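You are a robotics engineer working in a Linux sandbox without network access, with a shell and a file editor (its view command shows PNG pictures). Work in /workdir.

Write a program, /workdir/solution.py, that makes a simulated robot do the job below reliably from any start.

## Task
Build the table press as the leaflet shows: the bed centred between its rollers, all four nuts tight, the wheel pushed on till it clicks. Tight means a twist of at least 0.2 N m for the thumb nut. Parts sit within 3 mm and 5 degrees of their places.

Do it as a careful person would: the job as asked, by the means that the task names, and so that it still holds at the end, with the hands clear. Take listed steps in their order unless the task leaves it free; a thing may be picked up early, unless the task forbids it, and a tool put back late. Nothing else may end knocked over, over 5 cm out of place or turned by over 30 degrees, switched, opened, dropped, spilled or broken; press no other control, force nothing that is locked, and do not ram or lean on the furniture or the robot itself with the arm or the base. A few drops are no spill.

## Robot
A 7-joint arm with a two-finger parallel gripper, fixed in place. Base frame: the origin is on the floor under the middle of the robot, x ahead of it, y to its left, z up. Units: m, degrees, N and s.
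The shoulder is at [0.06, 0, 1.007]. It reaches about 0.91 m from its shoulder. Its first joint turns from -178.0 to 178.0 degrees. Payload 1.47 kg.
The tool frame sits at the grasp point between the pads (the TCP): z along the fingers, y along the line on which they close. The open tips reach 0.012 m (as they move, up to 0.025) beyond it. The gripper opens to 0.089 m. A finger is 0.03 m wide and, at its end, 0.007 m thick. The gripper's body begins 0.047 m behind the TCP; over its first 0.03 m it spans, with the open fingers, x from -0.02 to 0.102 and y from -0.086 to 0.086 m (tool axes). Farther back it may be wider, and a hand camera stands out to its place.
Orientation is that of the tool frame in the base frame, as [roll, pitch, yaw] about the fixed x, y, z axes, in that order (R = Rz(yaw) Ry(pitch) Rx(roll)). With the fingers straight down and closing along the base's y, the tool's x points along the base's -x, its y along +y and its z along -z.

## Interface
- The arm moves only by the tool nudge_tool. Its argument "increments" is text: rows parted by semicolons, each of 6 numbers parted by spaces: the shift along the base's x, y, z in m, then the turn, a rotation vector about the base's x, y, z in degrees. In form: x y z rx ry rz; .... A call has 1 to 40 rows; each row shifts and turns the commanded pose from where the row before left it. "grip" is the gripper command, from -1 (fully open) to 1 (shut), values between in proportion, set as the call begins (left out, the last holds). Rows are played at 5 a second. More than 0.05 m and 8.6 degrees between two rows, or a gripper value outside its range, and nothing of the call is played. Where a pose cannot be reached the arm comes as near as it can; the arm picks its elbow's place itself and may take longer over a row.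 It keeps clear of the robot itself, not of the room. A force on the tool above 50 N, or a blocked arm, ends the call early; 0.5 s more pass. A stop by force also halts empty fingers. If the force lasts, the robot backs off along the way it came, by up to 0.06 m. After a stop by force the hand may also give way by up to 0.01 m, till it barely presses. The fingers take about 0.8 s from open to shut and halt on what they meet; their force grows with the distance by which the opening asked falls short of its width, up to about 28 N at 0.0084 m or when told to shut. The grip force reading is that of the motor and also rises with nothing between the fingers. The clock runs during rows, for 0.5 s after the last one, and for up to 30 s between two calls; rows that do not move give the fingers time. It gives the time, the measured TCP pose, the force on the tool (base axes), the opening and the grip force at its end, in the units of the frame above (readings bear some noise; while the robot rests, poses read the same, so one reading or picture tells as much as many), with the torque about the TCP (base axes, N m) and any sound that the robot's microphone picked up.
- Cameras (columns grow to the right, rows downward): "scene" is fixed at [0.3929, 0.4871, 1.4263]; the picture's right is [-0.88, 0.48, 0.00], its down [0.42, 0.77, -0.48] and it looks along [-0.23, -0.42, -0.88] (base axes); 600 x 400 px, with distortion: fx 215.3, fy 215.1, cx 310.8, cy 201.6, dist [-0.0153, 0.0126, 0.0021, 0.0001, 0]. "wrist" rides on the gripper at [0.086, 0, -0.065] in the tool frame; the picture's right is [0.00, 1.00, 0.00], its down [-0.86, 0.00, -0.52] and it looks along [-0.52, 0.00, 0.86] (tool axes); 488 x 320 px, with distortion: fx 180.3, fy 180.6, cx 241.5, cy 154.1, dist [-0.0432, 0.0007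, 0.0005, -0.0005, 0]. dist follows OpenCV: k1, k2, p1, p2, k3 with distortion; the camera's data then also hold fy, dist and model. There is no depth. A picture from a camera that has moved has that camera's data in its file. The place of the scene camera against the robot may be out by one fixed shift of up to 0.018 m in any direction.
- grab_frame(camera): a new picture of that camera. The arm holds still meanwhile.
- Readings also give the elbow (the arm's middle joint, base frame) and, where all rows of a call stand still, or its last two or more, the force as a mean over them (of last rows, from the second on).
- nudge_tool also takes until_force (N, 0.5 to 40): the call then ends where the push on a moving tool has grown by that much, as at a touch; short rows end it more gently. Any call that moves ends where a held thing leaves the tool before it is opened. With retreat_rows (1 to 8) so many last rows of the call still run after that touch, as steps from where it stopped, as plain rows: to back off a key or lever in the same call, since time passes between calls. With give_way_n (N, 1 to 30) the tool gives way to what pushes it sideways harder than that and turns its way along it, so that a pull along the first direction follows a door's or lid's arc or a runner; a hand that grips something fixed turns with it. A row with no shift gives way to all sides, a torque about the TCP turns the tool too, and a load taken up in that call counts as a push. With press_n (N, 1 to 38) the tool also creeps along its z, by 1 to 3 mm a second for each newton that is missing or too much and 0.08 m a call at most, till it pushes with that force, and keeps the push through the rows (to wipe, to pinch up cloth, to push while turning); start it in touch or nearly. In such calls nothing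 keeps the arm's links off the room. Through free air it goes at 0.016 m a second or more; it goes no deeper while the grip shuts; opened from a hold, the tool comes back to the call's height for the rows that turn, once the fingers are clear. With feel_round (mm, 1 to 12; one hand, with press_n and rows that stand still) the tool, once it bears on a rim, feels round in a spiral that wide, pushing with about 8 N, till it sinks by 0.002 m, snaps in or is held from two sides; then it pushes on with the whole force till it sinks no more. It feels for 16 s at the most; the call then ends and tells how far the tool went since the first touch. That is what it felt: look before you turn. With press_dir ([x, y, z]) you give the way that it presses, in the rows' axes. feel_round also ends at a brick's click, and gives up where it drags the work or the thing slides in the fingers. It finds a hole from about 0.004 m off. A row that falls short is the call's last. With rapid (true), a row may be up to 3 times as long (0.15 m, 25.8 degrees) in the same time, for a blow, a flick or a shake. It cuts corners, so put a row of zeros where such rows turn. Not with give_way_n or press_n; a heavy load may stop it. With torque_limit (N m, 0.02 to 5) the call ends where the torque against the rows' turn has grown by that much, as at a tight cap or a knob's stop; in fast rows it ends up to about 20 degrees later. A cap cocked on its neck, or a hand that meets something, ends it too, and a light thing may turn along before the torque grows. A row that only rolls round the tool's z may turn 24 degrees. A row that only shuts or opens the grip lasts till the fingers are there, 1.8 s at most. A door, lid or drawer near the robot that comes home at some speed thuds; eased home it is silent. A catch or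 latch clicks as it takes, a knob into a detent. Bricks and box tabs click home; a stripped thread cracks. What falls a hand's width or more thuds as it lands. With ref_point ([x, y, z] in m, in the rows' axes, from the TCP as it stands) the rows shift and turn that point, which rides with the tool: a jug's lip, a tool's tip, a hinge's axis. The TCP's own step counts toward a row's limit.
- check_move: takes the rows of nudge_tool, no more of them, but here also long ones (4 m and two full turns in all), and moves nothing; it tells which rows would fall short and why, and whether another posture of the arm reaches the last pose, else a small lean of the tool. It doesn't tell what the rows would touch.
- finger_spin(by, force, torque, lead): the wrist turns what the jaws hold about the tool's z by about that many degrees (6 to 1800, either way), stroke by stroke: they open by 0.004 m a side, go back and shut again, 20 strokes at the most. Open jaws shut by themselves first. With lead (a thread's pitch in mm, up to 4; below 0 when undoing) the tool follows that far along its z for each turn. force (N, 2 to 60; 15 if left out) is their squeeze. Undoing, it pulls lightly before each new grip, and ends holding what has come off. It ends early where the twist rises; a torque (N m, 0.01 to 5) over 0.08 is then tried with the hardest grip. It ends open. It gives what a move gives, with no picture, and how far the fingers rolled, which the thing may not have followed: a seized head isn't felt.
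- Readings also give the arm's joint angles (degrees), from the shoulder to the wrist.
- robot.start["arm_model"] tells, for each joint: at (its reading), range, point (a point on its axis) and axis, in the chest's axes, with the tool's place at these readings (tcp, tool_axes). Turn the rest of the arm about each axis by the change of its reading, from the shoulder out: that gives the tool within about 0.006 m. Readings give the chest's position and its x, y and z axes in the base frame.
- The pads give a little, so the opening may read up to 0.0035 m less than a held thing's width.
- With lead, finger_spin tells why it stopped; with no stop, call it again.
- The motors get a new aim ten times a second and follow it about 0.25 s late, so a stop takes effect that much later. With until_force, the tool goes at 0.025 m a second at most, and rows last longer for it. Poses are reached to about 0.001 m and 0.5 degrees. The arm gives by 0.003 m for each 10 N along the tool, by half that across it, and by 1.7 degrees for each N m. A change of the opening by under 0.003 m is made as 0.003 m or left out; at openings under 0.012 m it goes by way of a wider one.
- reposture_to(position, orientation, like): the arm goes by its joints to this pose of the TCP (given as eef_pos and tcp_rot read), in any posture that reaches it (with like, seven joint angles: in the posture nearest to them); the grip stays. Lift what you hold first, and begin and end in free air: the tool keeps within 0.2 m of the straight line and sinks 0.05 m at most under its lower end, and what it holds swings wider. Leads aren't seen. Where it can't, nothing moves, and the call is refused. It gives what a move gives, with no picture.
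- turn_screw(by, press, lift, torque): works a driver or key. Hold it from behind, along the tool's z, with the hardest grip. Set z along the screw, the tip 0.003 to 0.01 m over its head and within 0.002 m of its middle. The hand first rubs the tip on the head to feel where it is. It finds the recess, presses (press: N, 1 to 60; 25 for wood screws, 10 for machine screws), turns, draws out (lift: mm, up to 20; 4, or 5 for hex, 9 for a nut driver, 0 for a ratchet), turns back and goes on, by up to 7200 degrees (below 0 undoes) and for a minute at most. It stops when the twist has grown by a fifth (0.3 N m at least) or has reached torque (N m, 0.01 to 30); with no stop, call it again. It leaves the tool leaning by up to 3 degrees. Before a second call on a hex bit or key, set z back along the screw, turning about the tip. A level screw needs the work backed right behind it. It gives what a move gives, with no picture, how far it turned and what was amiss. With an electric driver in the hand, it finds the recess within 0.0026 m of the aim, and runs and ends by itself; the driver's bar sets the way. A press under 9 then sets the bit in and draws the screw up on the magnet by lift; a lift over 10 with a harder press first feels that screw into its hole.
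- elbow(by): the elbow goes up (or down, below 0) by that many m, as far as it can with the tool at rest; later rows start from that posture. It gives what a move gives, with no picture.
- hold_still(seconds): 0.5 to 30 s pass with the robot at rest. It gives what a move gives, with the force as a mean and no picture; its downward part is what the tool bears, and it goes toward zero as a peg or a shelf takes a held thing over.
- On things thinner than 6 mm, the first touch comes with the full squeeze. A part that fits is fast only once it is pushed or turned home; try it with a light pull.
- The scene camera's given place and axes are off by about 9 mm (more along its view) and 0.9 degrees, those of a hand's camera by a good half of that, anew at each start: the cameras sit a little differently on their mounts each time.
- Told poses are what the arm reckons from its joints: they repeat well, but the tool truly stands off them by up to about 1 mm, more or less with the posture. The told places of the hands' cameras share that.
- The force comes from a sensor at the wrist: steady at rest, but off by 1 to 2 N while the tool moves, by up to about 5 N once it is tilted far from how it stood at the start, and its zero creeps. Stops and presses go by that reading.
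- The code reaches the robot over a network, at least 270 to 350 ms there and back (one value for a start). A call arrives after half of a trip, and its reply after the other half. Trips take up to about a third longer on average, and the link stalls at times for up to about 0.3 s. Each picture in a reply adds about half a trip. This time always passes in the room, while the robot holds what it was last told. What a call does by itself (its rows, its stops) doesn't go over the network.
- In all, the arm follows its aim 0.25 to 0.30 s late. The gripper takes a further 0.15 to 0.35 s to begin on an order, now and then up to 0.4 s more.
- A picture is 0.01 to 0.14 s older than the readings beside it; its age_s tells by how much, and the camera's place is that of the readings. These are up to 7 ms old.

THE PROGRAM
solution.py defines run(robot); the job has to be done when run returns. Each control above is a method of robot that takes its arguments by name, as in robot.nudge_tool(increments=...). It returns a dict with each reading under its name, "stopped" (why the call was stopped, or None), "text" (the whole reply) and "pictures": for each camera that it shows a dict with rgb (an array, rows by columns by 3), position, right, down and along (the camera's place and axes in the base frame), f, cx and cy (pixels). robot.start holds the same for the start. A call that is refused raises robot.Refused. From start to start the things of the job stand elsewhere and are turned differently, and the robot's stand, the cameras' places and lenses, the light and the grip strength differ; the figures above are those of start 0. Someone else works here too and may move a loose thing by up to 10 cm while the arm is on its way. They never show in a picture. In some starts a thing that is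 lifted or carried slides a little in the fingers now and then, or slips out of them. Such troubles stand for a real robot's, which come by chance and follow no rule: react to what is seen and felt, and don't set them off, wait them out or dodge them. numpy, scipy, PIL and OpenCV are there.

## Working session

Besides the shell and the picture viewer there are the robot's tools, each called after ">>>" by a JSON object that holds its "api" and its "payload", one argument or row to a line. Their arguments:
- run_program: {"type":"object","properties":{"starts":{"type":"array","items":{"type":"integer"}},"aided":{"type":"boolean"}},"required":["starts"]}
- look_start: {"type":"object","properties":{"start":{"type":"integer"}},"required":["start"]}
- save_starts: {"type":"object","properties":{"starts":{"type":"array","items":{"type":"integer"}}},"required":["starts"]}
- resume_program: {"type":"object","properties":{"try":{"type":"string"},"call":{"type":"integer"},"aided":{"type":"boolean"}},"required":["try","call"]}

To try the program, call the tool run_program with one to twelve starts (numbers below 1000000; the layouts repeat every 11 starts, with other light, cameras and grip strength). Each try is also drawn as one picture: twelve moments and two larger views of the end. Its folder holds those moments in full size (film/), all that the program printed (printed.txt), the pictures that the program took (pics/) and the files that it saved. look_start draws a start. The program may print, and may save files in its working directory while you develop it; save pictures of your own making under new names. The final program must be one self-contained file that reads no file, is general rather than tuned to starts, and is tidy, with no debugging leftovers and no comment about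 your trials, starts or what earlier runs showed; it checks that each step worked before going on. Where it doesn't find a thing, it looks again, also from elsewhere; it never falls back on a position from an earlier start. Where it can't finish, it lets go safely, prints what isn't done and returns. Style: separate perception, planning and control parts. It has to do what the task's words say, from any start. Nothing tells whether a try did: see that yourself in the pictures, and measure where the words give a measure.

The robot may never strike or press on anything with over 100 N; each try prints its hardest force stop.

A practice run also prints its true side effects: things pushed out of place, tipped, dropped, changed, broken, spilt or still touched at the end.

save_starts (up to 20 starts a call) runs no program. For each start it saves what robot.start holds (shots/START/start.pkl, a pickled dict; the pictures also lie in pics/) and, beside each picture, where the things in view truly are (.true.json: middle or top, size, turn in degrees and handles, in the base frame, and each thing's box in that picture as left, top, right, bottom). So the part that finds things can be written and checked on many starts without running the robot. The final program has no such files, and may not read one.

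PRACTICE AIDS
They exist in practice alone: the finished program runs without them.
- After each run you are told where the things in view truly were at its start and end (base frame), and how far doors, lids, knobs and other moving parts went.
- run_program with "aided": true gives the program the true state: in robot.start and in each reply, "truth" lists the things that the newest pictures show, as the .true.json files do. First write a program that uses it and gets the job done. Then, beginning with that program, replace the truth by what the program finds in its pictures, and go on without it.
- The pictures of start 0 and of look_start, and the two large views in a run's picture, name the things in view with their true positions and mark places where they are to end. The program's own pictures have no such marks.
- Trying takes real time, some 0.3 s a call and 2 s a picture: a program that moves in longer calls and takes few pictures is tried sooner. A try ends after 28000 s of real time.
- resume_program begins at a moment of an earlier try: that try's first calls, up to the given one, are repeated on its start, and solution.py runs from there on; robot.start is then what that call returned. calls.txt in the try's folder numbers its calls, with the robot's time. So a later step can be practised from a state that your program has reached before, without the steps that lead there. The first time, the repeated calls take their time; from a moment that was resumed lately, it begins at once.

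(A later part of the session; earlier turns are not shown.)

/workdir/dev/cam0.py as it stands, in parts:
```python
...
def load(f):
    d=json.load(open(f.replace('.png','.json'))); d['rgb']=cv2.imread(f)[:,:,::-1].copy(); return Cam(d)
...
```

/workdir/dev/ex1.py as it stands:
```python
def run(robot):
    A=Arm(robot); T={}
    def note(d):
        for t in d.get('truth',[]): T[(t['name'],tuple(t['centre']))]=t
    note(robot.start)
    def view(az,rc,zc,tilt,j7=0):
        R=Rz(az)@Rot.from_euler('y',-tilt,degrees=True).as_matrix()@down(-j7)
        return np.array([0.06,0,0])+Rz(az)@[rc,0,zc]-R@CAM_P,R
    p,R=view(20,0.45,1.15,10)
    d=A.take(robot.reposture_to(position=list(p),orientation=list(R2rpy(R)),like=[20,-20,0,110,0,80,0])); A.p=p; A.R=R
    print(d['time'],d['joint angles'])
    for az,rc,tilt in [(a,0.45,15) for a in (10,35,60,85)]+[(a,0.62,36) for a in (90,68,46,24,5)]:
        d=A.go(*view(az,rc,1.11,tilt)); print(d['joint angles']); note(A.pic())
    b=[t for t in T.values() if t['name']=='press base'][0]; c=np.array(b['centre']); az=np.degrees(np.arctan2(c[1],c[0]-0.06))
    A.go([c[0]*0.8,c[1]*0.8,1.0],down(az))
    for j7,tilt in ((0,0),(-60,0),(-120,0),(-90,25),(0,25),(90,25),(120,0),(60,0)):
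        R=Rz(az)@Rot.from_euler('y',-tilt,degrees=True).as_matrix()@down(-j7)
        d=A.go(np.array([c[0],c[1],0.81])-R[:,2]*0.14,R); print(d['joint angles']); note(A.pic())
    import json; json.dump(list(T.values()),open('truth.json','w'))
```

```bash
cd /workdir
mkdir -p dev/src; cat > dev/src/a_geometry.py <<'EOF'
"""Builds the table press of the leaflet with a 7-joint arm and its wrist camera.

Layout of this file:
  1. geometry   - poses, solids and the shapes of the parts and of the hand
  2. perception - pictures in, poses out
  3. planning   - poses in, grasps and paths out
  4. control    - the only code that moves the robot
  5. the job    - the leaflet's steps, each one checked

Lengths are in metres, angles in degrees, poses are 4 x 4 matrices.
"""
import itertools
from dataclasses import dataclass, field

import cv2
import numpy as np
from scipy.spatial.transform import Rotation

# =============================================================================
# 1. Geometry
# =============================================================================

MM = 0.001
X, Y, Z = np.eye(3)


def unit(v):
    v = np.asarray(v, float)
    return v / np.maximum(np.linalg.norm(v, axis=-1, keepdims=True), 1e-12)


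def pose(axes=np.eye(3), origin=(0, 0, 0)):
    t = np.eye(4)
    t[:3, :3], t[:3, 3] = axes, origin
    return t


def shift(*offset):
    return pose(origin=np.ravel(offset))


def turn(axis, degrees, about=(0, 0, 0)):
    axes = cv2.Rodrigues(unit(axis) * np.radians(degrees))[0]
    return pose(axes, about - axes @ np.asarray(about, float))


def inverse(t):
    return pose(t[:3, :3].T, -t[:3, :3].T @ t[:3, 3])


def carry(t, points):
    return np.asarray(points) @ t[:3, :3].T + t[:3, 3]


def rotation_vector(axes):
    return Rotation.from_matrix(axes[:3, :3]).as_rotvec()


def twist(step, about=(0, 0, 0)):
    """The motion that shifts by step[:3] and turns by step[3:] (radians) about a point."""
    return shift(step[:3]) @ turn(step[3:], np.degrees(np.linalg.norm(step[3:])), about)


def distance(a, b):
    return float(np.linalg.norm(a[:3, 3] - b[:3, 3]))


def angle(a, b):
    return float(np.degrees(np.linalg.norm(rotation_vector(a[:3, :3].T @ b[:3, :3]))))


def angle_of(u, v):
    return float(np.degrees(np.arccos(np.clip(unit(u) @ unit(v), -1, 1))))


def aligning(u, v, about=(0, 0, 0)):
    """The least turn that takes the direction u to v."""
    axis = np.cross(u, v)
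    if np.linalg.norm(axis) < 1e-9:
        axis = np.cross(u, X if abs(unit(u)[0]) < 0.9 else Y)
    return turn(axis, angle_of(u, v), about)


def blend(a, b, share):
    axes = cv2.Rodrigues(share * rotation_vector(b[:3, :3] @ a[:3, :3].T))[0] @ a[:3, :3]
    return pose(axes, a[:3, 3] + share * (b[:3, 3] - a[:3, 3]))


def heading(v):
    return float(np.degrees(np.arctan2(v[1], v[0])))


def wrap(degrees):
    return (degrees + 180) % 360 - 180


BOX, ROD, BALL = range(3)


class Solids:
    """A set of boxes, rods (along their own z) and balls."""

    def __init__(self, kind=(), centre=(), axes=(), half=()):
        self.kind = np.array(kind, int)
        self.centre = np.reshape(centre, (-1, 3))
        self.axes = np.reshape(axes, (-1, 3, 3))
        self.half = np.reshape(half, (-1, 3))

    def __len__(self):
        return len(self.kind)

    def __getitem__(self, which):
        return Solids(self.kind[which], self.centre[which], self.axes[which], self.half[which])

    def __add__(self, other):
        return joined([self, other])

    def at(self, t):
        return Solids(self.kind, carry(t, self.centre), t[:3, :3] @ self.axes, self.half)

    def grown(self, by):
        return Solids(self.kind, self.centre, self.axes, self.half + by)

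    def extent(self, direction):
        """How far the solids reach along a direction."""
        d = direction @ self.axes
        boxes = (np.abs(d) * self.half).sum(1)
        rods = np.hypot(d[:, 0], d[:, 1]) * self.half[:, 0] + np.abs(d[:, 2]) * self.half[:, 2]
        return float((self.centre @ direction + np.choose(self.kind, [boxes, rods, self.half[:, 0]])).max())

    def crossings(self, starts, ends):
        """Where (0 to 1) each segment first lies inside each solid; infinite where it never does."""
        o = np.einsum('nsi,sij->nsj', starts[:, None] - self.centre, self.axes)
        d = np.einsum('ni,sij->nsj', ends - starts, self.axes)
        d = np.where(np.abs(d) < 1e-12, 1e-12, d)
        a, b = (-self.half - o) / d, (self.half - o) / d
        enter, leave = np.minimum(a, b).max(-1), np.maximum(a, b).min(-1)
        curved = np.array([[0, 0, 0], [1, 1, 0], [1, 1, 1]])[self.kind]
        dd = (d * d * curved).sum(-1) + 1e-30
        od = (o * d * curved).sum(-1)
        root = od ** 2 - dd * ((o * o * curved).sum(-1) - self.half[:, 0] ** 2)
        span = np.sqrt(np.maximum(root, 0))
        is_round = self.kind != BOX
        enter = np.maximum(np.where(is_round, np.maximum(enter, (-od - span) / dd), enter), 0)
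        leave = np.minimum(np.where(is_round, np.minimum(leave, (-od + span) / dd), leave), 1)
        return np.where(enter < leave, enter, np.inf)

    def hide(self, points, eye):
        """Which points can't be seen from the eye."""
        if not len(self) or not len(points):
            return np.zeros(len(points), bool)
        return np.isfinite(self.crossings(points, np.broadcast_to(eye, points.shape))).any(1)

    def contain(self, points):
        return np.isfinite(self.crossings(points, points + 1e-7)).any(1)

    def gaps(self, other, enough=0.03):
        """For each solid, the room (up to `enough`) that its box leaves to the other boxes."""
        offset = other.centre[None] - self.centre[:, None]
        outside = np.abs(np.einsum('abi,bij->abj', offset, other.axes)) - other.half
        rough = np.linalg.norm(np.maximum(outside, 0), axis=-1) - np.linalg.norm(self.half, axis=1)[:, None]
        i, j = np.nonzero(rough < enough)
        r = np.einsum('nji,njk->nik', self.axes[i], other.axes[j])
        t = np.einsum('nji,nj->ni', self.axes[i], offset[i, j])
        q, a, b = np.abs(r), self.half[i], other.half[j]
        own_faces = np.abs(t) - a - np.einsum('nik,nk->ni', q, b)
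        other_faces = np.abs(np.einsum('ni,nik->nk', t, r)) - b - np.einsum('nik,ni->nk', q, a)
        u, v = [1, 2, 0], [2, 0, 1]
        edges = (np.abs(t[:, v, None] * r[:, u] - t[:, u, None] * r[:, v])
                 - a[:, u, None] * q[:, v] - a[:, v, None] * q[:, u]
                 - b[:, None, u] * q[:, :, v] - b[:, None, v] * q[:, :, u])
        sine = np.sqrt(np.maximum(1 - r * r, 0))
        edges = np.where(sine > 0.01, edges / np.maximum(sine, 0.01), -1).reshape(-1, 9)
        room = np.full(len(self), float(enough))
        np.minimum.at(room, i, np.hstack([own_faces, other_faces, edges]).max(1))
        return room


def joined(sets):
    sets = [Solids(), *sets]
    return Solids(*(np.concatenate([getattr(s, name) for s in sets]) for name in ('kind', 'centre', 'axes', 'half')))


def box(x, y, z):
    """A box from three spans in mm; a single number is a width about zero."""
    spans = np.array([(-s / 2, s / 2) if np.isscalar(s) else s for s in (x, y, z)], float) * MM
    return Solids([BOX], spans.mean(1), np.eye(3), np.abs(spans[:, 1] - spans[:, 0]) / 2)


def rod(start, end, diameter):
    """A rod between two points, in mm."""
    start, end = np.array(start) * MM, np.array(end) * MM
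    half = [diameter * MM / 2, diameter * MM / 2, np.linalg.norm(end - start) / 2]
    return Solids([ROD], (start + end) / 2, aligning(Z, end - start)[:3, :3], half)


def ball(centre, diameter):
    return Solids([BALL], np.array(centre) * MM, np.eye(3), [diameter * MM / 2] * 3)


def spread(half, spacing):
    """Evenly spread places from -half to half, without the ends."""
    count = max(1, int(2 * half / spacing + 0.37))
    return ((np.arange(count) + 0.5) / count * 2 - 1) * half


def ring(radius, spacing):
    a = spread(np.pi, min(spacing / radius, 0.5))
    return np.c_[np.cos(a), np.sin(a), 0 * a]


class Shape:
    """Solids with holes, and the lines along which a picture of them shows edges."""

    def __init__(self, solids, holes=(), spacing=2):
        self.solids, self.holes, self.spacing = joined(solids), joined(holes), spacing * MM
        edges = [self._creases(self.solids[[i]]) for i in range(len(self.solids))]
        edges += [self._creases(self.holes[[i]], hollow=True) for i in range(len(self.holes))]
        points, one, other = np.concatenate(edges, axis=1)
        seam = (self.solids.contain(points + (one - other) * 0.1 * MM)
                | self.solids.contain(points + (other - one) * 0.1 * MM))
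        seam &= ~self.holes.grown(0.2 * MM).contain(points)
        self.creases = points[~seam], one[~seam], other[~seam]
        low, high = (s * np.array([self.solids.extent(s * a) for a in (X, Y, Z)]) for s in (-1, 1))
        self.middle, self.radius = (low + high) / 2, np.linalg.norm(high - low) / 2

    def _creases(self, solid, hollow=False):
        """Points on a solid's sharp edges, with the normals of the two faces that meet there."""
        half, rows = solid.half[0], [np.zeros((3, 0, 3))]
        if solid.kind[0] == BOX:
            for k, s, t in itertools.product(range(3), (-1, 1), (-1, 1)):
                along, one, other = np.roll(np.eye(3), -k, axis=0) * [[1], [s], [t]]
                points = np.outer(spread(half[k], self.spacing), along) + (one + other) * half
                rows.append(np.broadcast_arrays(points, one, other))
        elif solid.kind[0] == ROD:
            out = ring(half[0], self.spacing)
            for end in (Z, -Z):
                rows.append(np.broadcast_arrays((out + end) * half, end, end if hollow else out))
        creases = np.concatenate(rows, axis=1) @ solid.axes[0].T
        creases[0] += solid.centre[0]
        return creases

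    def lines(self, eye):
        """Edge points as seen from an eye: places, directions, which face the eye, which are outline."""
        points, one, other = self.creases
        sight = unit(eye - points)
        a, b = (one * sight).sum(1), (other * sight).sum(1)
        along = np.cross(one, other)
        flat = np.linalg.norm(along, axis=1) < 0.5
        if flat.any():
            nearest = np.linalg.norm(points[flat, None] - self.holes.centre, axis=-1).argmin(1)
            along[flat] = unit(np.cross(one[flat], points[flat] - self.holes.centre[nearest]))
        rows = [(points, along, np.maximum(a, b) > 0.05, (np.minimum(a, b) < 0) | flat)]
        for kind, centre, axes, half in zip(*vars(self.solids).values()):
            if kind == BOX:
                continue
            axis, to_eye = axes[:, 2], eye - centre
            if kind == ROD:
                to_eye = to_eye - axis * (to_eye @ axis)
            lean = min(half[0] / max(np.linalg.norm(to_eye), 1e-9), 1)
            if kind == ROD:
                steps = spread(half[2], self.spacing)
                sides = np.outer(np.repeat([1, -1], len(steps)), unit(np.cross(axis, to_eye)))
                middle, along = centre + np.outer(np.tile(steps, 2), axis), np.broadcast_to(axis, sides.shape)
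            else:
                sides = ring(half[0], self.spacing) @ aligning(Z, to_eye)[:3, :3].T
                middle, along = centre, unit(np.cross(to_eye, sides))
            points = middle + half[0] * (lean * unit(to_eye) + np.sqrt(1 - lean ** 2) * sides)
            rows.append((points, along, np.full(len(points), lean < 1), np.ones(len(points), bool)))
        return tuple(np.concatenate(column) for column in zip(*rows))

    def seen_lines(self, eye):
        points, along, facing, outline = self.lines(eye)
        seen = np.flatnonzero(facing)
        lifted = points[seen] + unit(eye - points[seen]) * 0.3 * MM
        seen = seen[~self.solids.grown(-0.1 * MM).hide(lifted, eye)]
        return points[seen], along[seen], outline[seen], seen
EOF
cat > dev/shapes_fit.py <<'EOF'
# parametric shapes for offline measuring
PAR=dict(
 base=dict(w=170,d=150,h=14,sx=65,sy=42,sd=8,top=129),
 frame=dict(t=16,w=108,h=90,slot=13,s0=23,hy=42,hd=9.2,l0=18,l1=46,lz0=36,lz1=44,lx=19),
 bare=dict(d=32,l=104,cd=20,cl=112,ad=12,al=156),
 felt=dict(d=32,l=104,cd=20,cl=112,ad=12,a0=78,a1=98),
 bed=dict(w=112,l=190,t=6,hw=45,h0=83,h1=95,hz=24),
 block=dict(cx=17,cy=12.4,h=22,f0=8.8,f1=11.5,fy=22,fz=5),
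 bar=dict(w=16,l=108,t=9,hy=42,hd=9.2,kd=15,k0=16,k1=26,sd=5),
 nut=dict(d=26.6,z0=4,z1=15,cd=16,hd=8.3),
 wheel=dict(d=24,h=34,sz=8,sd=6,br=48,bd=13))
def mk(name,p):
    g=type('P',(),p)
    if name=='base': return Shape([box(g.w,g.d,(0,g.h))]+[rod((a*g.sx,b*g.sy,g.h-1),(a*g.sx,b*g.sy,g.top),g.sd) for a in(-1,1) for b in(-1,1)],spacing=3)
    if name=='frame': return Shape([box(g.t,g.slot+0.02,(0,g.s0))]+[box(g.t,(s*g.slot/2,s*g.w/2),(0,g.h)) for s in(-1,1)]+[box((g.t/2-0.5,g.lx),(s*g.l0,s*g.l1),(g.lz0,g.lz1)) for s in(-1,1)],[rod((0,s*g.hy,0),(0,s*g.hy,g.h),g.hd) for s in(-1,1)])
    if name=='bare': return Shape([rod((-g.l/2,0,0),(g.l/2,0,0),g.d),rod((-g.cl/2,0,0),(g.cl/2,0,0),g.cd),rod((-g.al/2,0,0),(g.al/2,0,0),g.ad)])
    if name=='felt': return Shape([rod((-g.l/2,0,0),(g.l/2,0,0),g.d),rod((-g.cl/2,0,0),(g.cl/2,0,0),g.cd),rod((-g.a0,0,0),(g.a1,0,0),g.ad)])
    if name=='bed': return Shape([box(g.w,g.l,(0,g.t))]+[box(g.hw,(s*g.h0,s*g.h1),(g.t-.5,g.hz)) for s in(-1,1)],spacing=3)
    if name=='block': return Shape([box(g.cx,g.cy,(0,g.h))]+[box((s*g.f0,s*g.f1),g.fy,(g.fz,g.h)) for s in(-1,1)],spacing=1.2)
    if name=='bar': return Shape([box(g.w,g.l,(0,g.t)),rod((0,0,g.t-1),(0,0,g.k0+1),g.sd),rod((0,0,g.k0),(0,0,g.k1),g.kd)],[rod((0,s*g.hy,0),(0,s*g.hy,g.t),g.hd) for s in(-1,1)],spacing=1.5)
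    if name=='nut': return Shape([rod((0,0,g.z0),(0,0,g.z1),g.d),rod((0,0,0),(0,0,g.z0+.5),g.cd)],[rod((0,0,0),(0,0,g.z1),g.hd)],spacing=1.2)
    if name=='wheel':
        d=[(1,0),(0,1),(-1,0),(0,-1)]
        return Shape([rod((0,0,0),(0,0,g.h),g.d)]+[rod((0,0,g.sz),(a*g.br,b*g.br,g.sz),g.sd) for a,b in d]+[ball((a*g.br,b*g.br,g.sz),g.bd) for a,b in d],spacing=1.5)
EOF
cat > dev/src/c_camera.py <<'EOF'

# =============================================================================
# 2. Perception
# =============================================================================


class Mount:
    """The wrist camera's place on the hand: as told, and as calibrated."""

    def __init__(self, told):
        self.told, self.place = told, told.copy()


def camera_pose(picture):
    axes = Rotation.from_matrix(np.c_[picture['right'], picture['down'], picture['along']])
    return pose(axes.as_matrix(), picture['position'])


class View:
    """One picture of the wrist camera."""

    def __init__(self, picture, mount, opening):
        self.mount, self.opening = mount, opening
        self.tool = camera_pose(picture) @ inverse(mount.told)
        self.focal = np.array([picture['f'], picture['fy']])
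        self.centre = np.array([picture['cx'], picture['cy']])
        self.distortion = np.array(picture['dist'], float)
        self.rgb = np.asarray(picture['rgb'], np.float32)
        self.size = np.array(self.rgb.shape[1::-1])
        tone = cv2.GaussianBlur(self.rgb, (0, 0), 0.6)
        red, green, blue = np.moveaxis(np.log(tone + 40), -1, 0)
        self.contrast = np.dstack([(red + 2 * green + blue) / 4, 1.5 * (red - green), green - blue])

    @property
    def camera(self):
        return self.tool @ self.mount.place

    @property
    def eye(self):
        return self.camera[:3, 3]

    def project(self, points):
        local = carry(inverse(self.camera), points)
        flat = local[..., :2] / np.maximum(local[..., 2:], 1e-4)
        x, y = flat[..., 0], flat[..., 1]
        k1, k2, p1, p2, _ = self.distortion
        r2 = np.minimum(x * x + y * y, 4)
        bent = flat * (1 + k1 * r2 + k2 * r2 * r2)[..., None]
        bent += np.stack([2 * p1 * x * y + p2 * (r2 + 2 * np.minimum(x * x, 4)),
                          2 * p2 * x * y + p1 * (r2 + 2 * np.minimum(y * y, 4))], -1).clip(-0.05, 0.05)
        return bent * self.focal + self.centre

    def rays(self, pixels):
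        matrix = np.array([[self.focal[0], 0, self.centre[0]], [0, self.focal[1], self.centre[1]], [0, 0, 1]])
        flat = cv2.undistortPoints(np.array(pixels, float).reshape(-1, 1, 2), matrix, self.distortion)[:, 0]
        return unit(np.c_[flat, np.ones(len(flat))]) @ self.camera[:3, :3].T

    def inside(self, pixels, margin=3):
        return ((pixels >= margin) & (pixels <= self.size - 1 - margin)).all(-1)


def sample(image, pixels):
    """The image's values at any array of (column, row) places."""
    flat = np.asarray(pixels, np.float32).reshape(-1, 2)
    padded = np.resize(flat, (len(flat) // 1024 + 1, 1024, 2))
    values = cv2.remap(image, padded[..., 0], padded[..., 1], cv2.INTER_LINEAR, borderMode=cv2.BORDER_REPLICATE)
    return values.reshape(-1, *image.shape[2:])[:len(flat)].reshape(pixels.shape[:-1] + image.shape[2:])


def edges_across(view, pixels, normals, reach):
    """The three strongest edges across each line element: offsets in pixels, and strengths."""
    steps = np.arange(-reach - 1, reach + 1.01, 0.5)
    places = pixels[:, None] + steps[:, None] * normals[:, None]
    along = normals[:, None, ::-1] * [-1, 1]
    left, middle, right = (sample(view.contrast, places + k * along) for k in (-1, 0, 1))
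    profile = (left + middle + right) / 3
    across = np.linalg.norm(profile[:, 2:] - profile[:, :-2], axis=-1)
    slanted = np.linalg.norm(right - left, axis=-1)[:, 1:-1] / 2
    before, here, after = across[:, :-2], across[:, 1:-1], across[:, 2:]
    strength = np.where((here > before) & (here >= after), np.maximum(here - slanted[:, 1:-1], 0), 0)
    offset = steps[2:-2] + 0.25 * (after - before) / np.maximum(2 * here - before - after, 1e-9)
    best = np.argsort(-strength, axis=1)[:, :3]
    return np.take_along_axis(offset, best, 1).clip(-reach, reach), np.take_along_axis(strength, best, 1)
EOF
cat > dev/dbg.py <<'EOF'
import glob,json,sys,os,time,pickle
np.set_printoptions(precision=4,suppress=True,linewidth=170)
def loadpic(f):
    d=json.load(open(f.replace('.png','.json'))); d['rgb']=cv2.imread(f)[:,:,::-1].copy(); return d
def wristfiles(run): return sorted(glob.glob(glob.glob(f'/workdir/runs/{run}')[0]+'/pics/*wrist.png'))
def startof(s): return pickle.load(open(f'/workdir/shots/{s%11}/start.pkl','rb'))
def told_mount(start):
    return inverse(pose(Rotation.from_euler('xyz',start['tcp_rot'],degrees=True).as_matrix(),start['eef_pos']))@camera_pose(start['pictures']['wrist'])
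def overlay(view,items,size=400,focus=None,label=''):
    pts=[]
    for shape,T in items:
        p=shape.seen_lines(carry(inverse(T),view.eye))[0]; pts.append(view.project(carry(T,p)))
    u=pts[0] if focus is None else focus; u=u[view.inside(u,0)]
    if len(u)==0: u=np.array([[0,0],[487,319.]])
    c=(u.min(0)+u.max(0))/2; w=(u.max(0)-u.min(0)).max()*1.15+12; s=size/w
    M=np.array([[s,0,size/2-s*c[0]],[0,s,size/2-s*c[1]]])
    im=cv2.warpAffine((255*(view.rgb/255)**0.7).astype(np.uint8)[:,:,::-1],M,(size,size),flags=cv2.INTER_CUBIC)
    for k,u in enumerate(pts):
        for q in u@M[:,:2].T+M[:,2]:
            if np.abs(q).max()<2000: cv2.circle(im,(int(q[0]*8),int(q[1]*8)),8,[(255,0,255),(255,255,0),(0,255,255)][min(k,2)],-1,cv2.LINE_AA,3)
    cv2.putText(im,label,(4,16),0,0.5,(0,255,255),1); return im
def sheet(ims,name='a',cols=4):
    ims=list(ims)
    while len(ims)%cols: ims.append(ims[0]*0)
    cv2.imwrite(f'/workdir/pics/{name}.png',np.vstack([np.hstack(ims[i:i+cols]) for i in range(0,len(ims),cols)]))
EOF
cat > /tmp/t.py <<'EOF'
for f in ('src/a_geometry','src/c_camera','dbg','shapes_fit'): exec(open(f'/workdir/dev/{f}.py').read())
for s in range(11):
    m=told_mount(startof(s)); w=startof(s)['pictures']['wrist']; print(m[:3,3],np.degrees(rotation_vector(m)),w['f'],w['fy'],w['cx'],w['cy'],w['dist'])
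EOF
python3 /tmp/t.py
```

```text
[ 0.0851 -0.0006 -0.0647] [-24.4393 -24.4632  87.6315] 180.3 180.6 241.5 154.1 [-0.0432  0.0007  0.0005 -0.0005  0.    ]
[ 0.0875  0.0005 -0.0646] [-24.3432 -24.5123  87.6799] 180.3 180.6 241.5 154.1 [-0.0432  0.0007  0.0005 -0.0005  0.    ]
[ 0.0854 -0.0004 -0.0644] [-24.3533 -24.4421  87.5121] 180.3 180.6 241.5 154.1 [-0.0432  0.0007  0.0005 -0.0005  0.    ]
[ 0.0869 -0.0006 -0.0645] [-24.4854 -24.4005  87.596 ] 180.3 180.6 241.5 154.1 [-0.0432  0.0007  0.0005 -0.0005  0.    ]
[ 0.0859 -0.001  -0.0645] [-24.4675 -24.4731  87.5065] 180.3 180.6 241.5 154.1 [-0.0432  0.0007  0.0005 -0.0005  0.    ]
[ 0.0871  0.0002 -0.0645] [-24.3862 -24.2908  87.57  ] 180.3 180.6 241.5 154.1 [-0.0432  0.0007  0.0005 -0.0005  0.    ]
[ 0.0863  0.0011 -0.0642] [-24.3027 -24.3765  87.6338] 180.3 180.6 241.5 154.1 [-0.0432  0.0007  0.0005 -0.0005  0.    ]
[ 0.0869 -0.0006 -0.0647] [-24.2748 -24.4028  87.578 ] 180.3 180.6 241.5 154.1 [-0.0432  0.0007  0.0005 -0.0005  0.    ]
[ 0.0864 -0.0012 -0.0645] [-24.4047 -24.3819  87.5444] 180.3 180.6 241.5 154.1 [-0.0432  0.0007  0.0005 -0.0005  0.    ]
[ 0.0865  0.0011 -0.0647] [-24.4381 -24.2726  87.5139] 180.3 180.6 241.5 154.1 [-0.0432  0.0007  0.0005 -0.0005  0.    ]
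[ 0.086  -0.0005 -0.0644] [-24.3482 -24.3856  87.542 ] 180.3 180.6 241.5 154.1 [-0.0432  0.0007  0.0005 -0.0005  0.    ]
```

```bash
cd /workdir; cat > dev/measure.py <<'EOF'
for f in ('src/a_geometry','src/c_camera','dbg','shapes_fit'): exec(open(f'/workdir/dev/{f}.py').read())
mount=Mount(told_mount(startof(9)))
V=[View(loadpic(f),mount,0.089) for f in wristfiles('008_start9')]
P=lambda x,y,z,yaw: shift(x,y,z)@turn(Z,yaw)
O=[['base',P(.44,.444,.74,-145),list(range(1,9))],['frame',P(.1,.587,.748,-39)@shift(-.0055,0,0),list(range(9,15))+[22,23,24,25,26]],
['bare',P(.513,.142,.764,-42),[15,16,17,18,19,20]],['felt',P(.568,.188,.764,-42)@shift(-.01,0,0),[16,17,18,19,20,21]],['bed',P(.247,.602,.76,-45),[22,23,24,25,26,12,8]],
['block',P(.44,.266,.751,-115+90)@turn(X,90)@shift(0,0,-.011),[27,28,29,30,31]],['bar',P(.213,.44,.748,146),[32,33,34,35,36]],['block',P(.643,.383,.748,-146),[37,38,39,40]],
['nut',P(.592,.267,.748,0),[41,42,43]],['wheel',P(.718,.251,.748,-42),[44,45,46,47]]]
if os.path.exists('/workdir/dev/meas.pkl') and 'fresh' not in sys.argv:
    O,par,mount.place=pickle.load(open('/workdir/dev/meas.pkl','rb'))
    for k in par: PAR[k].update(par[k])
fing=joined([box(34,(s*43,s*60),(-30,14))+box(40,(s*43,s*90),(-100,-24)) for s in(1,-1)]+[box(44,180,(-100,-45))])
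def gn(reach,sig,shapefree,which):
    keys=[(n,k) for n in PAR for k in PAR[n]] if shapefree else []
    N=6+6*len(O)+len(keys); H=np.zeros((N,N)); g=np.zeros(N); stats=[]
    for oi,(n,T,vs) in enumerate(O):
        if oi not in which: continue
        sh=mk(n,PAR[n]); var={k:mk(n,{**PAR[n],k:PAR[n][k]+1e-3}) for (m,k) in keys if m==n}; rs=[]
        for v in [V[i] for i in vs]:
            eye=carry(inverse(T),v.eye); p,al,ol,idx=sh.seen_lines(eye); W=carry(T,p); u=v.project(W)
            ok=v.inside(u,reach+2)&~fing.at(v.tool).hide(W,v.eye)
            if ok.sum()<5: continue
            p,al,idx,W,u=p[ok],al[ok],idx[ok],W[ok],u[ok]
            t=unit(v.project(W+al@T[:3,:3].T*1e-5)-u); nr=t[:,::-1]*[1,-1]
            off,st=edges_across(v,u,nr,reach); sc=np.minimum(st,0.12)*np.exp(-.5*(off/(reach*.6))**2); b=sc.argmax(1); r=off[np.arange(len(b)),b]; s=st[np.arange(len(b)),b]
            w=np.clip((s-0.015)/0.06,0,1)/(1+(r/sig)**2)**2/0.5**2; rs+=list(r[s>0.04])
            G=np.stack([((v.project(W+a*1e-6)-u)*nr).sum(1)/1e-6 for a in np.eye(3)],1)
            J=np.zeros((len(W),N)); J[:,6+6*oi:12+6*oi]=np.c_[G,np.cross(W-T[:3,3],G)]
            Rc=v.camera[:3,:3]; J[:,:6]=-np.c_[G@Rc,np.cross(W-v.eye,G)@Rc]
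            for k,s2 in var.items():
                l=s2.lines(eye)[0]
                if len(l)==len(sh.lines(eye)[0]): J[:,6+6*len(O)+keys.index((n,k))]=(((l[idx]-p)@T[:3,:3].T)*G).sum(1)/1e-3
            # per-view slack: told poses are off a little
            A=np.c_[G]; Hs=A.T@(A*w[:,None])+np.eye(3)/0.0003**2; B=A.T@(J*w[:,None])
            H+=J.T@(J*w[:,None])-B.T@np.linalg.solve(Hs,B); g+=J.T@(w*r)-B.T@np.linalg.solve(Hs,A.T@(w*r))
        stats.append('%s %.2f'%(n,np.median(np.abs(rs))))
    H+=np.diag(np.r_[([1/.003**2]*3+[1/.02**2]*3)*(len(O)+1),[1/1.0**2]*len(keys)])
    for oi,(n,T,vs) in enumerate(O):
        if n=='base': H[6+6*oi+2,6+6*oi+2]+=1e12
    x=np.linalg.solve(H,g)
    mount.place=mount.place@twist(x[:6])
    for oi,o in enumerate(O): o[1]=twist(x[6+6*oi:12+6*oi],o[1][:3,3])@o[1]
    for (n,k),d in zip(keys,x[6+6*len(O):]): PAR[n][k]=round(PAR[n][k]+float(d),3)
    return stats
def show(name,which,nmax=4):
    sheet([overlay(V[i],[(mk(O[k][0],PAR[O[k][0]]),O[k][1])],label=f'{O[k][0]} {i}') for k in which for i in O[k][2][:nmax]],name)
def report():
    d=inverse(mount.told)@mount.place; print('mount',d[:3,3]*1e3,np.degrees(rotation_vector(d)))
    for n,T,_ in O: print(n,T[:3,3],round(heading(T[:3,0]),1),T[:3,2].round(3),{k:round(v,1) for k,v in PAR[n].items()})
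def save(): pickle.dump((O,PAR,mount.place),open('/workdir/dev/meas.pkl','wb'))
EOF
cat > /tmp/t.py <<'EOF'
exec(open('/workdir/dev/measure.py').read())
for r,s,n in ((10,5,4),(6,3,4)):
    for i in range(n): st=gn(r,s,False,[0,1,2,3,4,6,7,8])
    print(st)
for r,s,n in ((8,4,4),(5,2,5),(3,1,6)):
    for i in range(n): st=gn(r,s,True,range(10))
    print(st)
report(); save(); show('a',[0,1,4,6])
EOF
time python3 /tmp/t.py fresh
```

```text
['base 0.91', 'frame 0.87', 'bare 1.42', 'felt 0.98', 'bed 0.62', 'bar 1.04', 'block 0.75', 'nut 0.55']
['base 0.82', 'frame 0.77', 'bare 1.24', 'felt 0.96', 'bed 0.59', 'bar 0.82', 'block 0.60', 'nut 0.66']
['base 0.40', 'frame 0.52', 'bare 0.72', 'felt 0.48', 'bed 0.37', 'block 1.90', 'bar 0.35', 'block 0.81', 'nut 0.49', 'wheel 0.66']
['base 0.37', 'frame 0.42', 'bare 0.48', 'felt 0.31', 'bed 0.32', 'block 1.22', 'bar 0.29', 'block 0.54', 'nut 0.38', 'wheel 0.48']
['base 0.30', 'frame 0.37', 'bare 0.39', 'felt 0.28', 'bed 0.29', 'block 0.92', 'bar 0.24', 'block 0.62', 'nut 0.35', 'wheel 0.38']
mount [0.659  0.8199 3.3386] [0.1971 0.0364 0.1695]
base [0.4396 0.4457 0.74  ] -145.2 [ 0.003 -0.001  1.   ] {'w': 168.6, 'd': 149.3, 'h': 12.8, 'sx': 66.0, 'sy': 42.0, 'sd': 7.6, 'top': 126.5}
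frame [0.0945 0.592  0.7476] -39.2 [ 0.002 -0.001  1.   ] {'t': 15.9, 'w': 107.4, 'h': 89.5, 'slot': 14.9, 's0': 14.4, 'hy': 41.8, 'hd': 9.0, 'l0': 20.8, 'l1': 48.5, 'lz0': 37.7, 'lz1': 37.7, 'lx': 18.6}
bare [0.5133 0.1441 0.7632] -41.8 [ 0. -0.  1.] {'d': 31.8, 'l': 100.1, 'cd': 20.7, 'cl': 111.6, 'ad': 13.8, 'al': 154.1}
felt [0.5599 0.1963 0.763 ] -41.9 [ 0. -0.  1.] {'d': 31.9, 'l': 100.6, 'cd': 16.7, 'cl': 108.5, 'ad': 13.8, 'a0': 76.9, 'a1': 97.2}
bed [0.246  0.6037 0.7644] -44.9 [ 0.003 -0.001  1.   ] {'w': 111.7, 'l': 189.5, 't': 0.0, 'hw': 42.6, 'h0': 82.9, 'h1': 93.6, 'hz': 17.5}
block [0.4436 0.2769 0.7515] -24.5 [-0.414 -0.91  -0.018] {'cx': 20.7, 'cy': 13.5, 'h': 21.5, 'f0': 9.0, 'f1': 10.8, 'fy': 21.8, 'fz': 1.3}
bar [0.213  0.4412 0.7469] 146.1 [-0.001  0.     1.   ] {'w': 16.1, 'l': 108.0, 't': 9.8, 'hy': 42.1, 'hd': 9.1, 'kd': 14.8, 'k0': 17.1, 'k1': 24.8, 'sd': 5.9}
block [0.6424 0.3845 0.7479] -146.6 [ 0.003 -0.003  1.   ] {'cx': 20.7, 'cy': 13.5, 'h': 21.5, 'f0': 9.0, 'f1': 10.8, 'fy': 21.8, 'fz': 1.3}
nut [0.5915 0.2691 0.7474] 0.0 [ 0.001 -0.001  1.   ] {'d': 26.4, 'z0': 4.5, 'z1': 14.6, 'cd': 16.0, 'hd': 8.1}
wheel [0.7182 0.2528 0.7469] -41.3 [-0.018  0.008  1.   ] {'d': 27.6, 'h': 33.1, 'sz': 11.4, 'sd': 10.4, 'br': 45.5, 'bd': 9.5}
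real	0m15.285s
user	0m25.154s
sys	0m0.283s
```

View /workdir/pics/a.png

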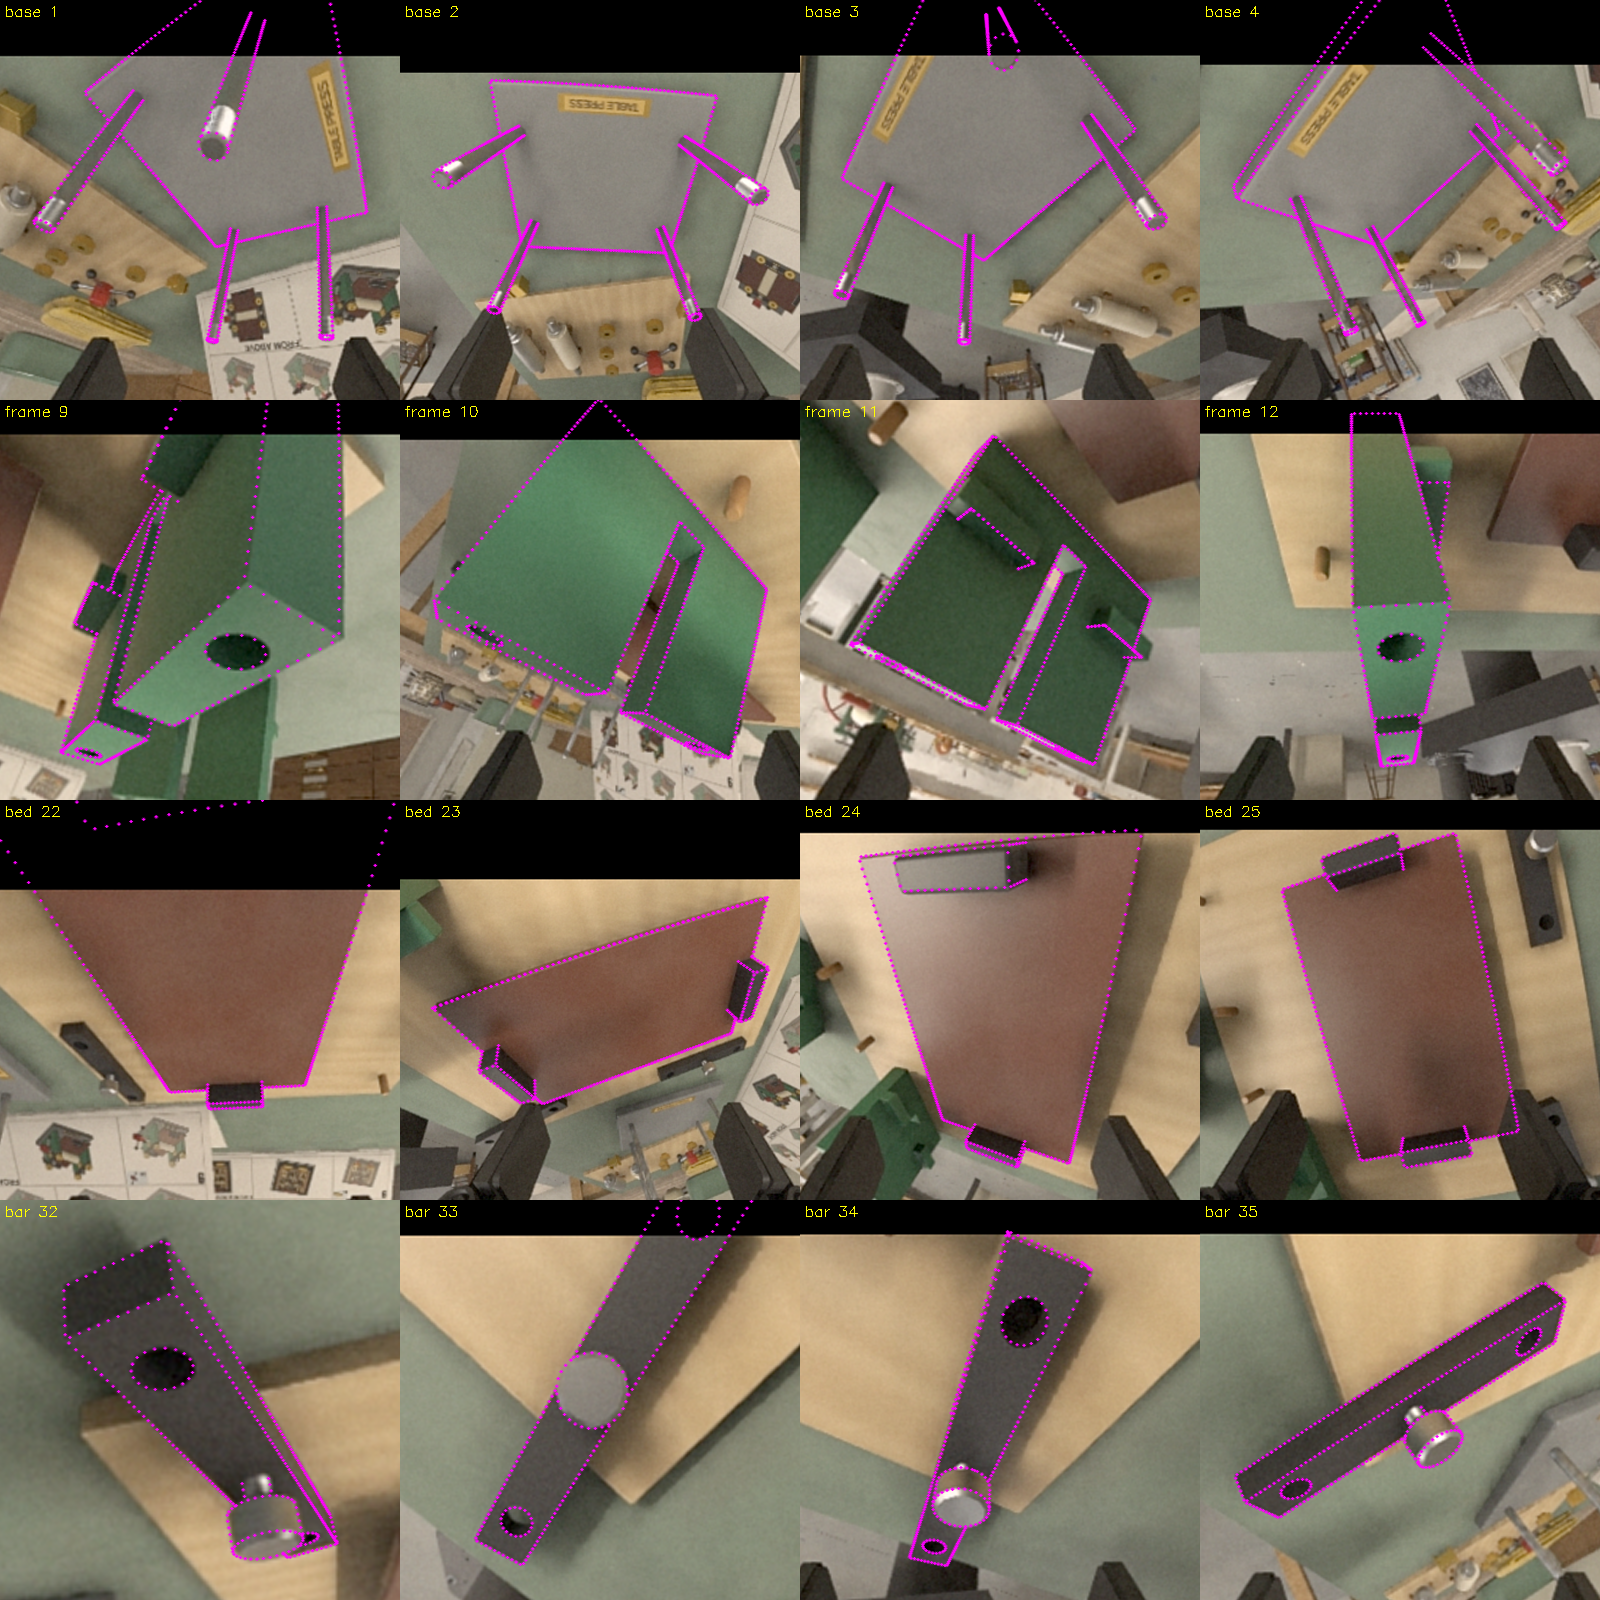

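```bash
cd /workdir; cat > /tmp/t.py <<'EOF'
exec(open('/workdir/dev/measure.py').read())
PAR['frame'].update(lz0=29.5,lz1=37.5); PAR['bed'].update(t=6,hz=23.5); O[4][1]=shift(0,0,-.006)@O[4][1]
PAR['block'].update(cx=16.5,cy=14,h=22,f0=9,f1=11.5,fy=22,fz=5)
O[5][1]=P(.44,.2675,.7505,-115+90)@turn(X,-90)@shift(0,0,-.011)
PAR['wheel'].update(d=28,h=34,sz=8,sd=7,br=50,bd=14); PAR['felt'].update(cd=20.7,cl=112)
PAR['base'].update(h=14)
for r,s,n in ((8,4,6),(4,2,4)):
    for i in range(n): st=gn(r,s,False,range(10))
for r,s,n in ((4,2,4),(3,1,6)):
    for i in range(n): st=gn(r,s,True,range(10))
    print(st)
report(); save(); show('a',[5,7,9,3])
EOF
time python3 /tmp/t.py
```

```text
['base 0.36', 'frame 0.39', 'bare 0.44', 'felt 0.29', 'bed 0.30', 'block 1.56', 'bar 0.24', 'block 0.50', 'nut 0.35', 'wheel 0.37']
['base 0.30', 'frame 0.37', 'bare 0.38', 'felt 0.27', 'bed 0.29', 'block 1.36', 'bar 0.24', 'block 0.47', 'nut 0.33', 'wheel 0.36']
mount [0.6212 0.8758 3.3367] [0.2109 0.0491 0.1666]
base [0.4396 0.4457 0.74  ] -145.2 [ 0.003 -0.001  1.   ] {'w': 168.6, 'd': 149.3, 'h': 12.8, 'sx': 66.0, 'sy': 42.0, 'sd': 7.6, 'top': 126.4}
frame [0.0945 0.5919 0.7477] -39.1 [ 0.002 -0.001  1.   ] {'t': 16.0, 'w': 107.4, 'h': 89.4, 'slot': 15.0, 's0': 14.3, 'hy': 41.9, 'hd': 9.0, 'l0': 21.0, 'l1': 50.5, 'lz0': 28.0, 'lz1': 37.7, 'lx': 18.6}
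bare [0.5133 0.1441 0.7632] -41.8 [ 0. -0.  1.] {'d': 31.8, 'l': 100.1, 'cd': 20.7, 'cl': 111.6, 'ad': 13.8, 'al': 154.1}
felt [0.5599 0.1963 0.7631] -41.9 [ 0. -0.  1.] {'d': 31.9, 'l': 100.6, 'cd': 20.7, 'cl': 112.1, 'ad': 13.8, 'a0': 76.9, 'a1': 97.2}
bed [0.246  0.6036 0.7594] -44.9 [ 0.003 -0.001  1.   ] {'w': 111.7, 'l': 189.5, 't': 5.0, 'hw': 42.6, 'h0': 82.9, 'h1': 93.5, 'hz': 22.5}
block [0.4318 0.2588 0.7512] -26.1 [ 0.441  0.897 -0.031] {'cx': 16.7, 'cy': 13.3, 'h': 22.1, 'f0': 8.5, 'f1': 11.2, 'fy': 21.4, 'fz': 5.1}
bar [0.213  0.4412 0.747 ] 146.1 [-0.001  0.     1.   ] {'w': 16.1, 'l': 108.0, 't': 9.8, 'hy': 42.1, 'hd': 9.1, 'kd': 14.8, 'k0': 17.1, 'k1': 24.8, 'sd': 5.8}
block [0.6422 0.3844 0.7473] -146.4 [-0.002 -0.007  1.   ] {'cx': 16.7, 'cy': 13.3, 'h': 22.1, 'f0': 8.5, 'f1': 11.2, 'fy': 21.4, 'fz': 5.1}
nut [0.5915 0.2691 0.7475] 0.0 [ 0.001 -0.001  1.   ] {'d': 26.4, 'z0': 4.5, 'z1': 14.5, 'cd': 16.0, 'hd': 8.1}
wheel [0.7181 0.2528 0.7469] -38.5 [-0.017  0.004  1.   ] {'d': 27.6, 'h': 33.1, 'sz': 7.4, 'sd': 8.0, 'br': 50.2, 'bd': 11.0}
real	0m11.548s
user	0m19.697s
sys	0m0.166s
```

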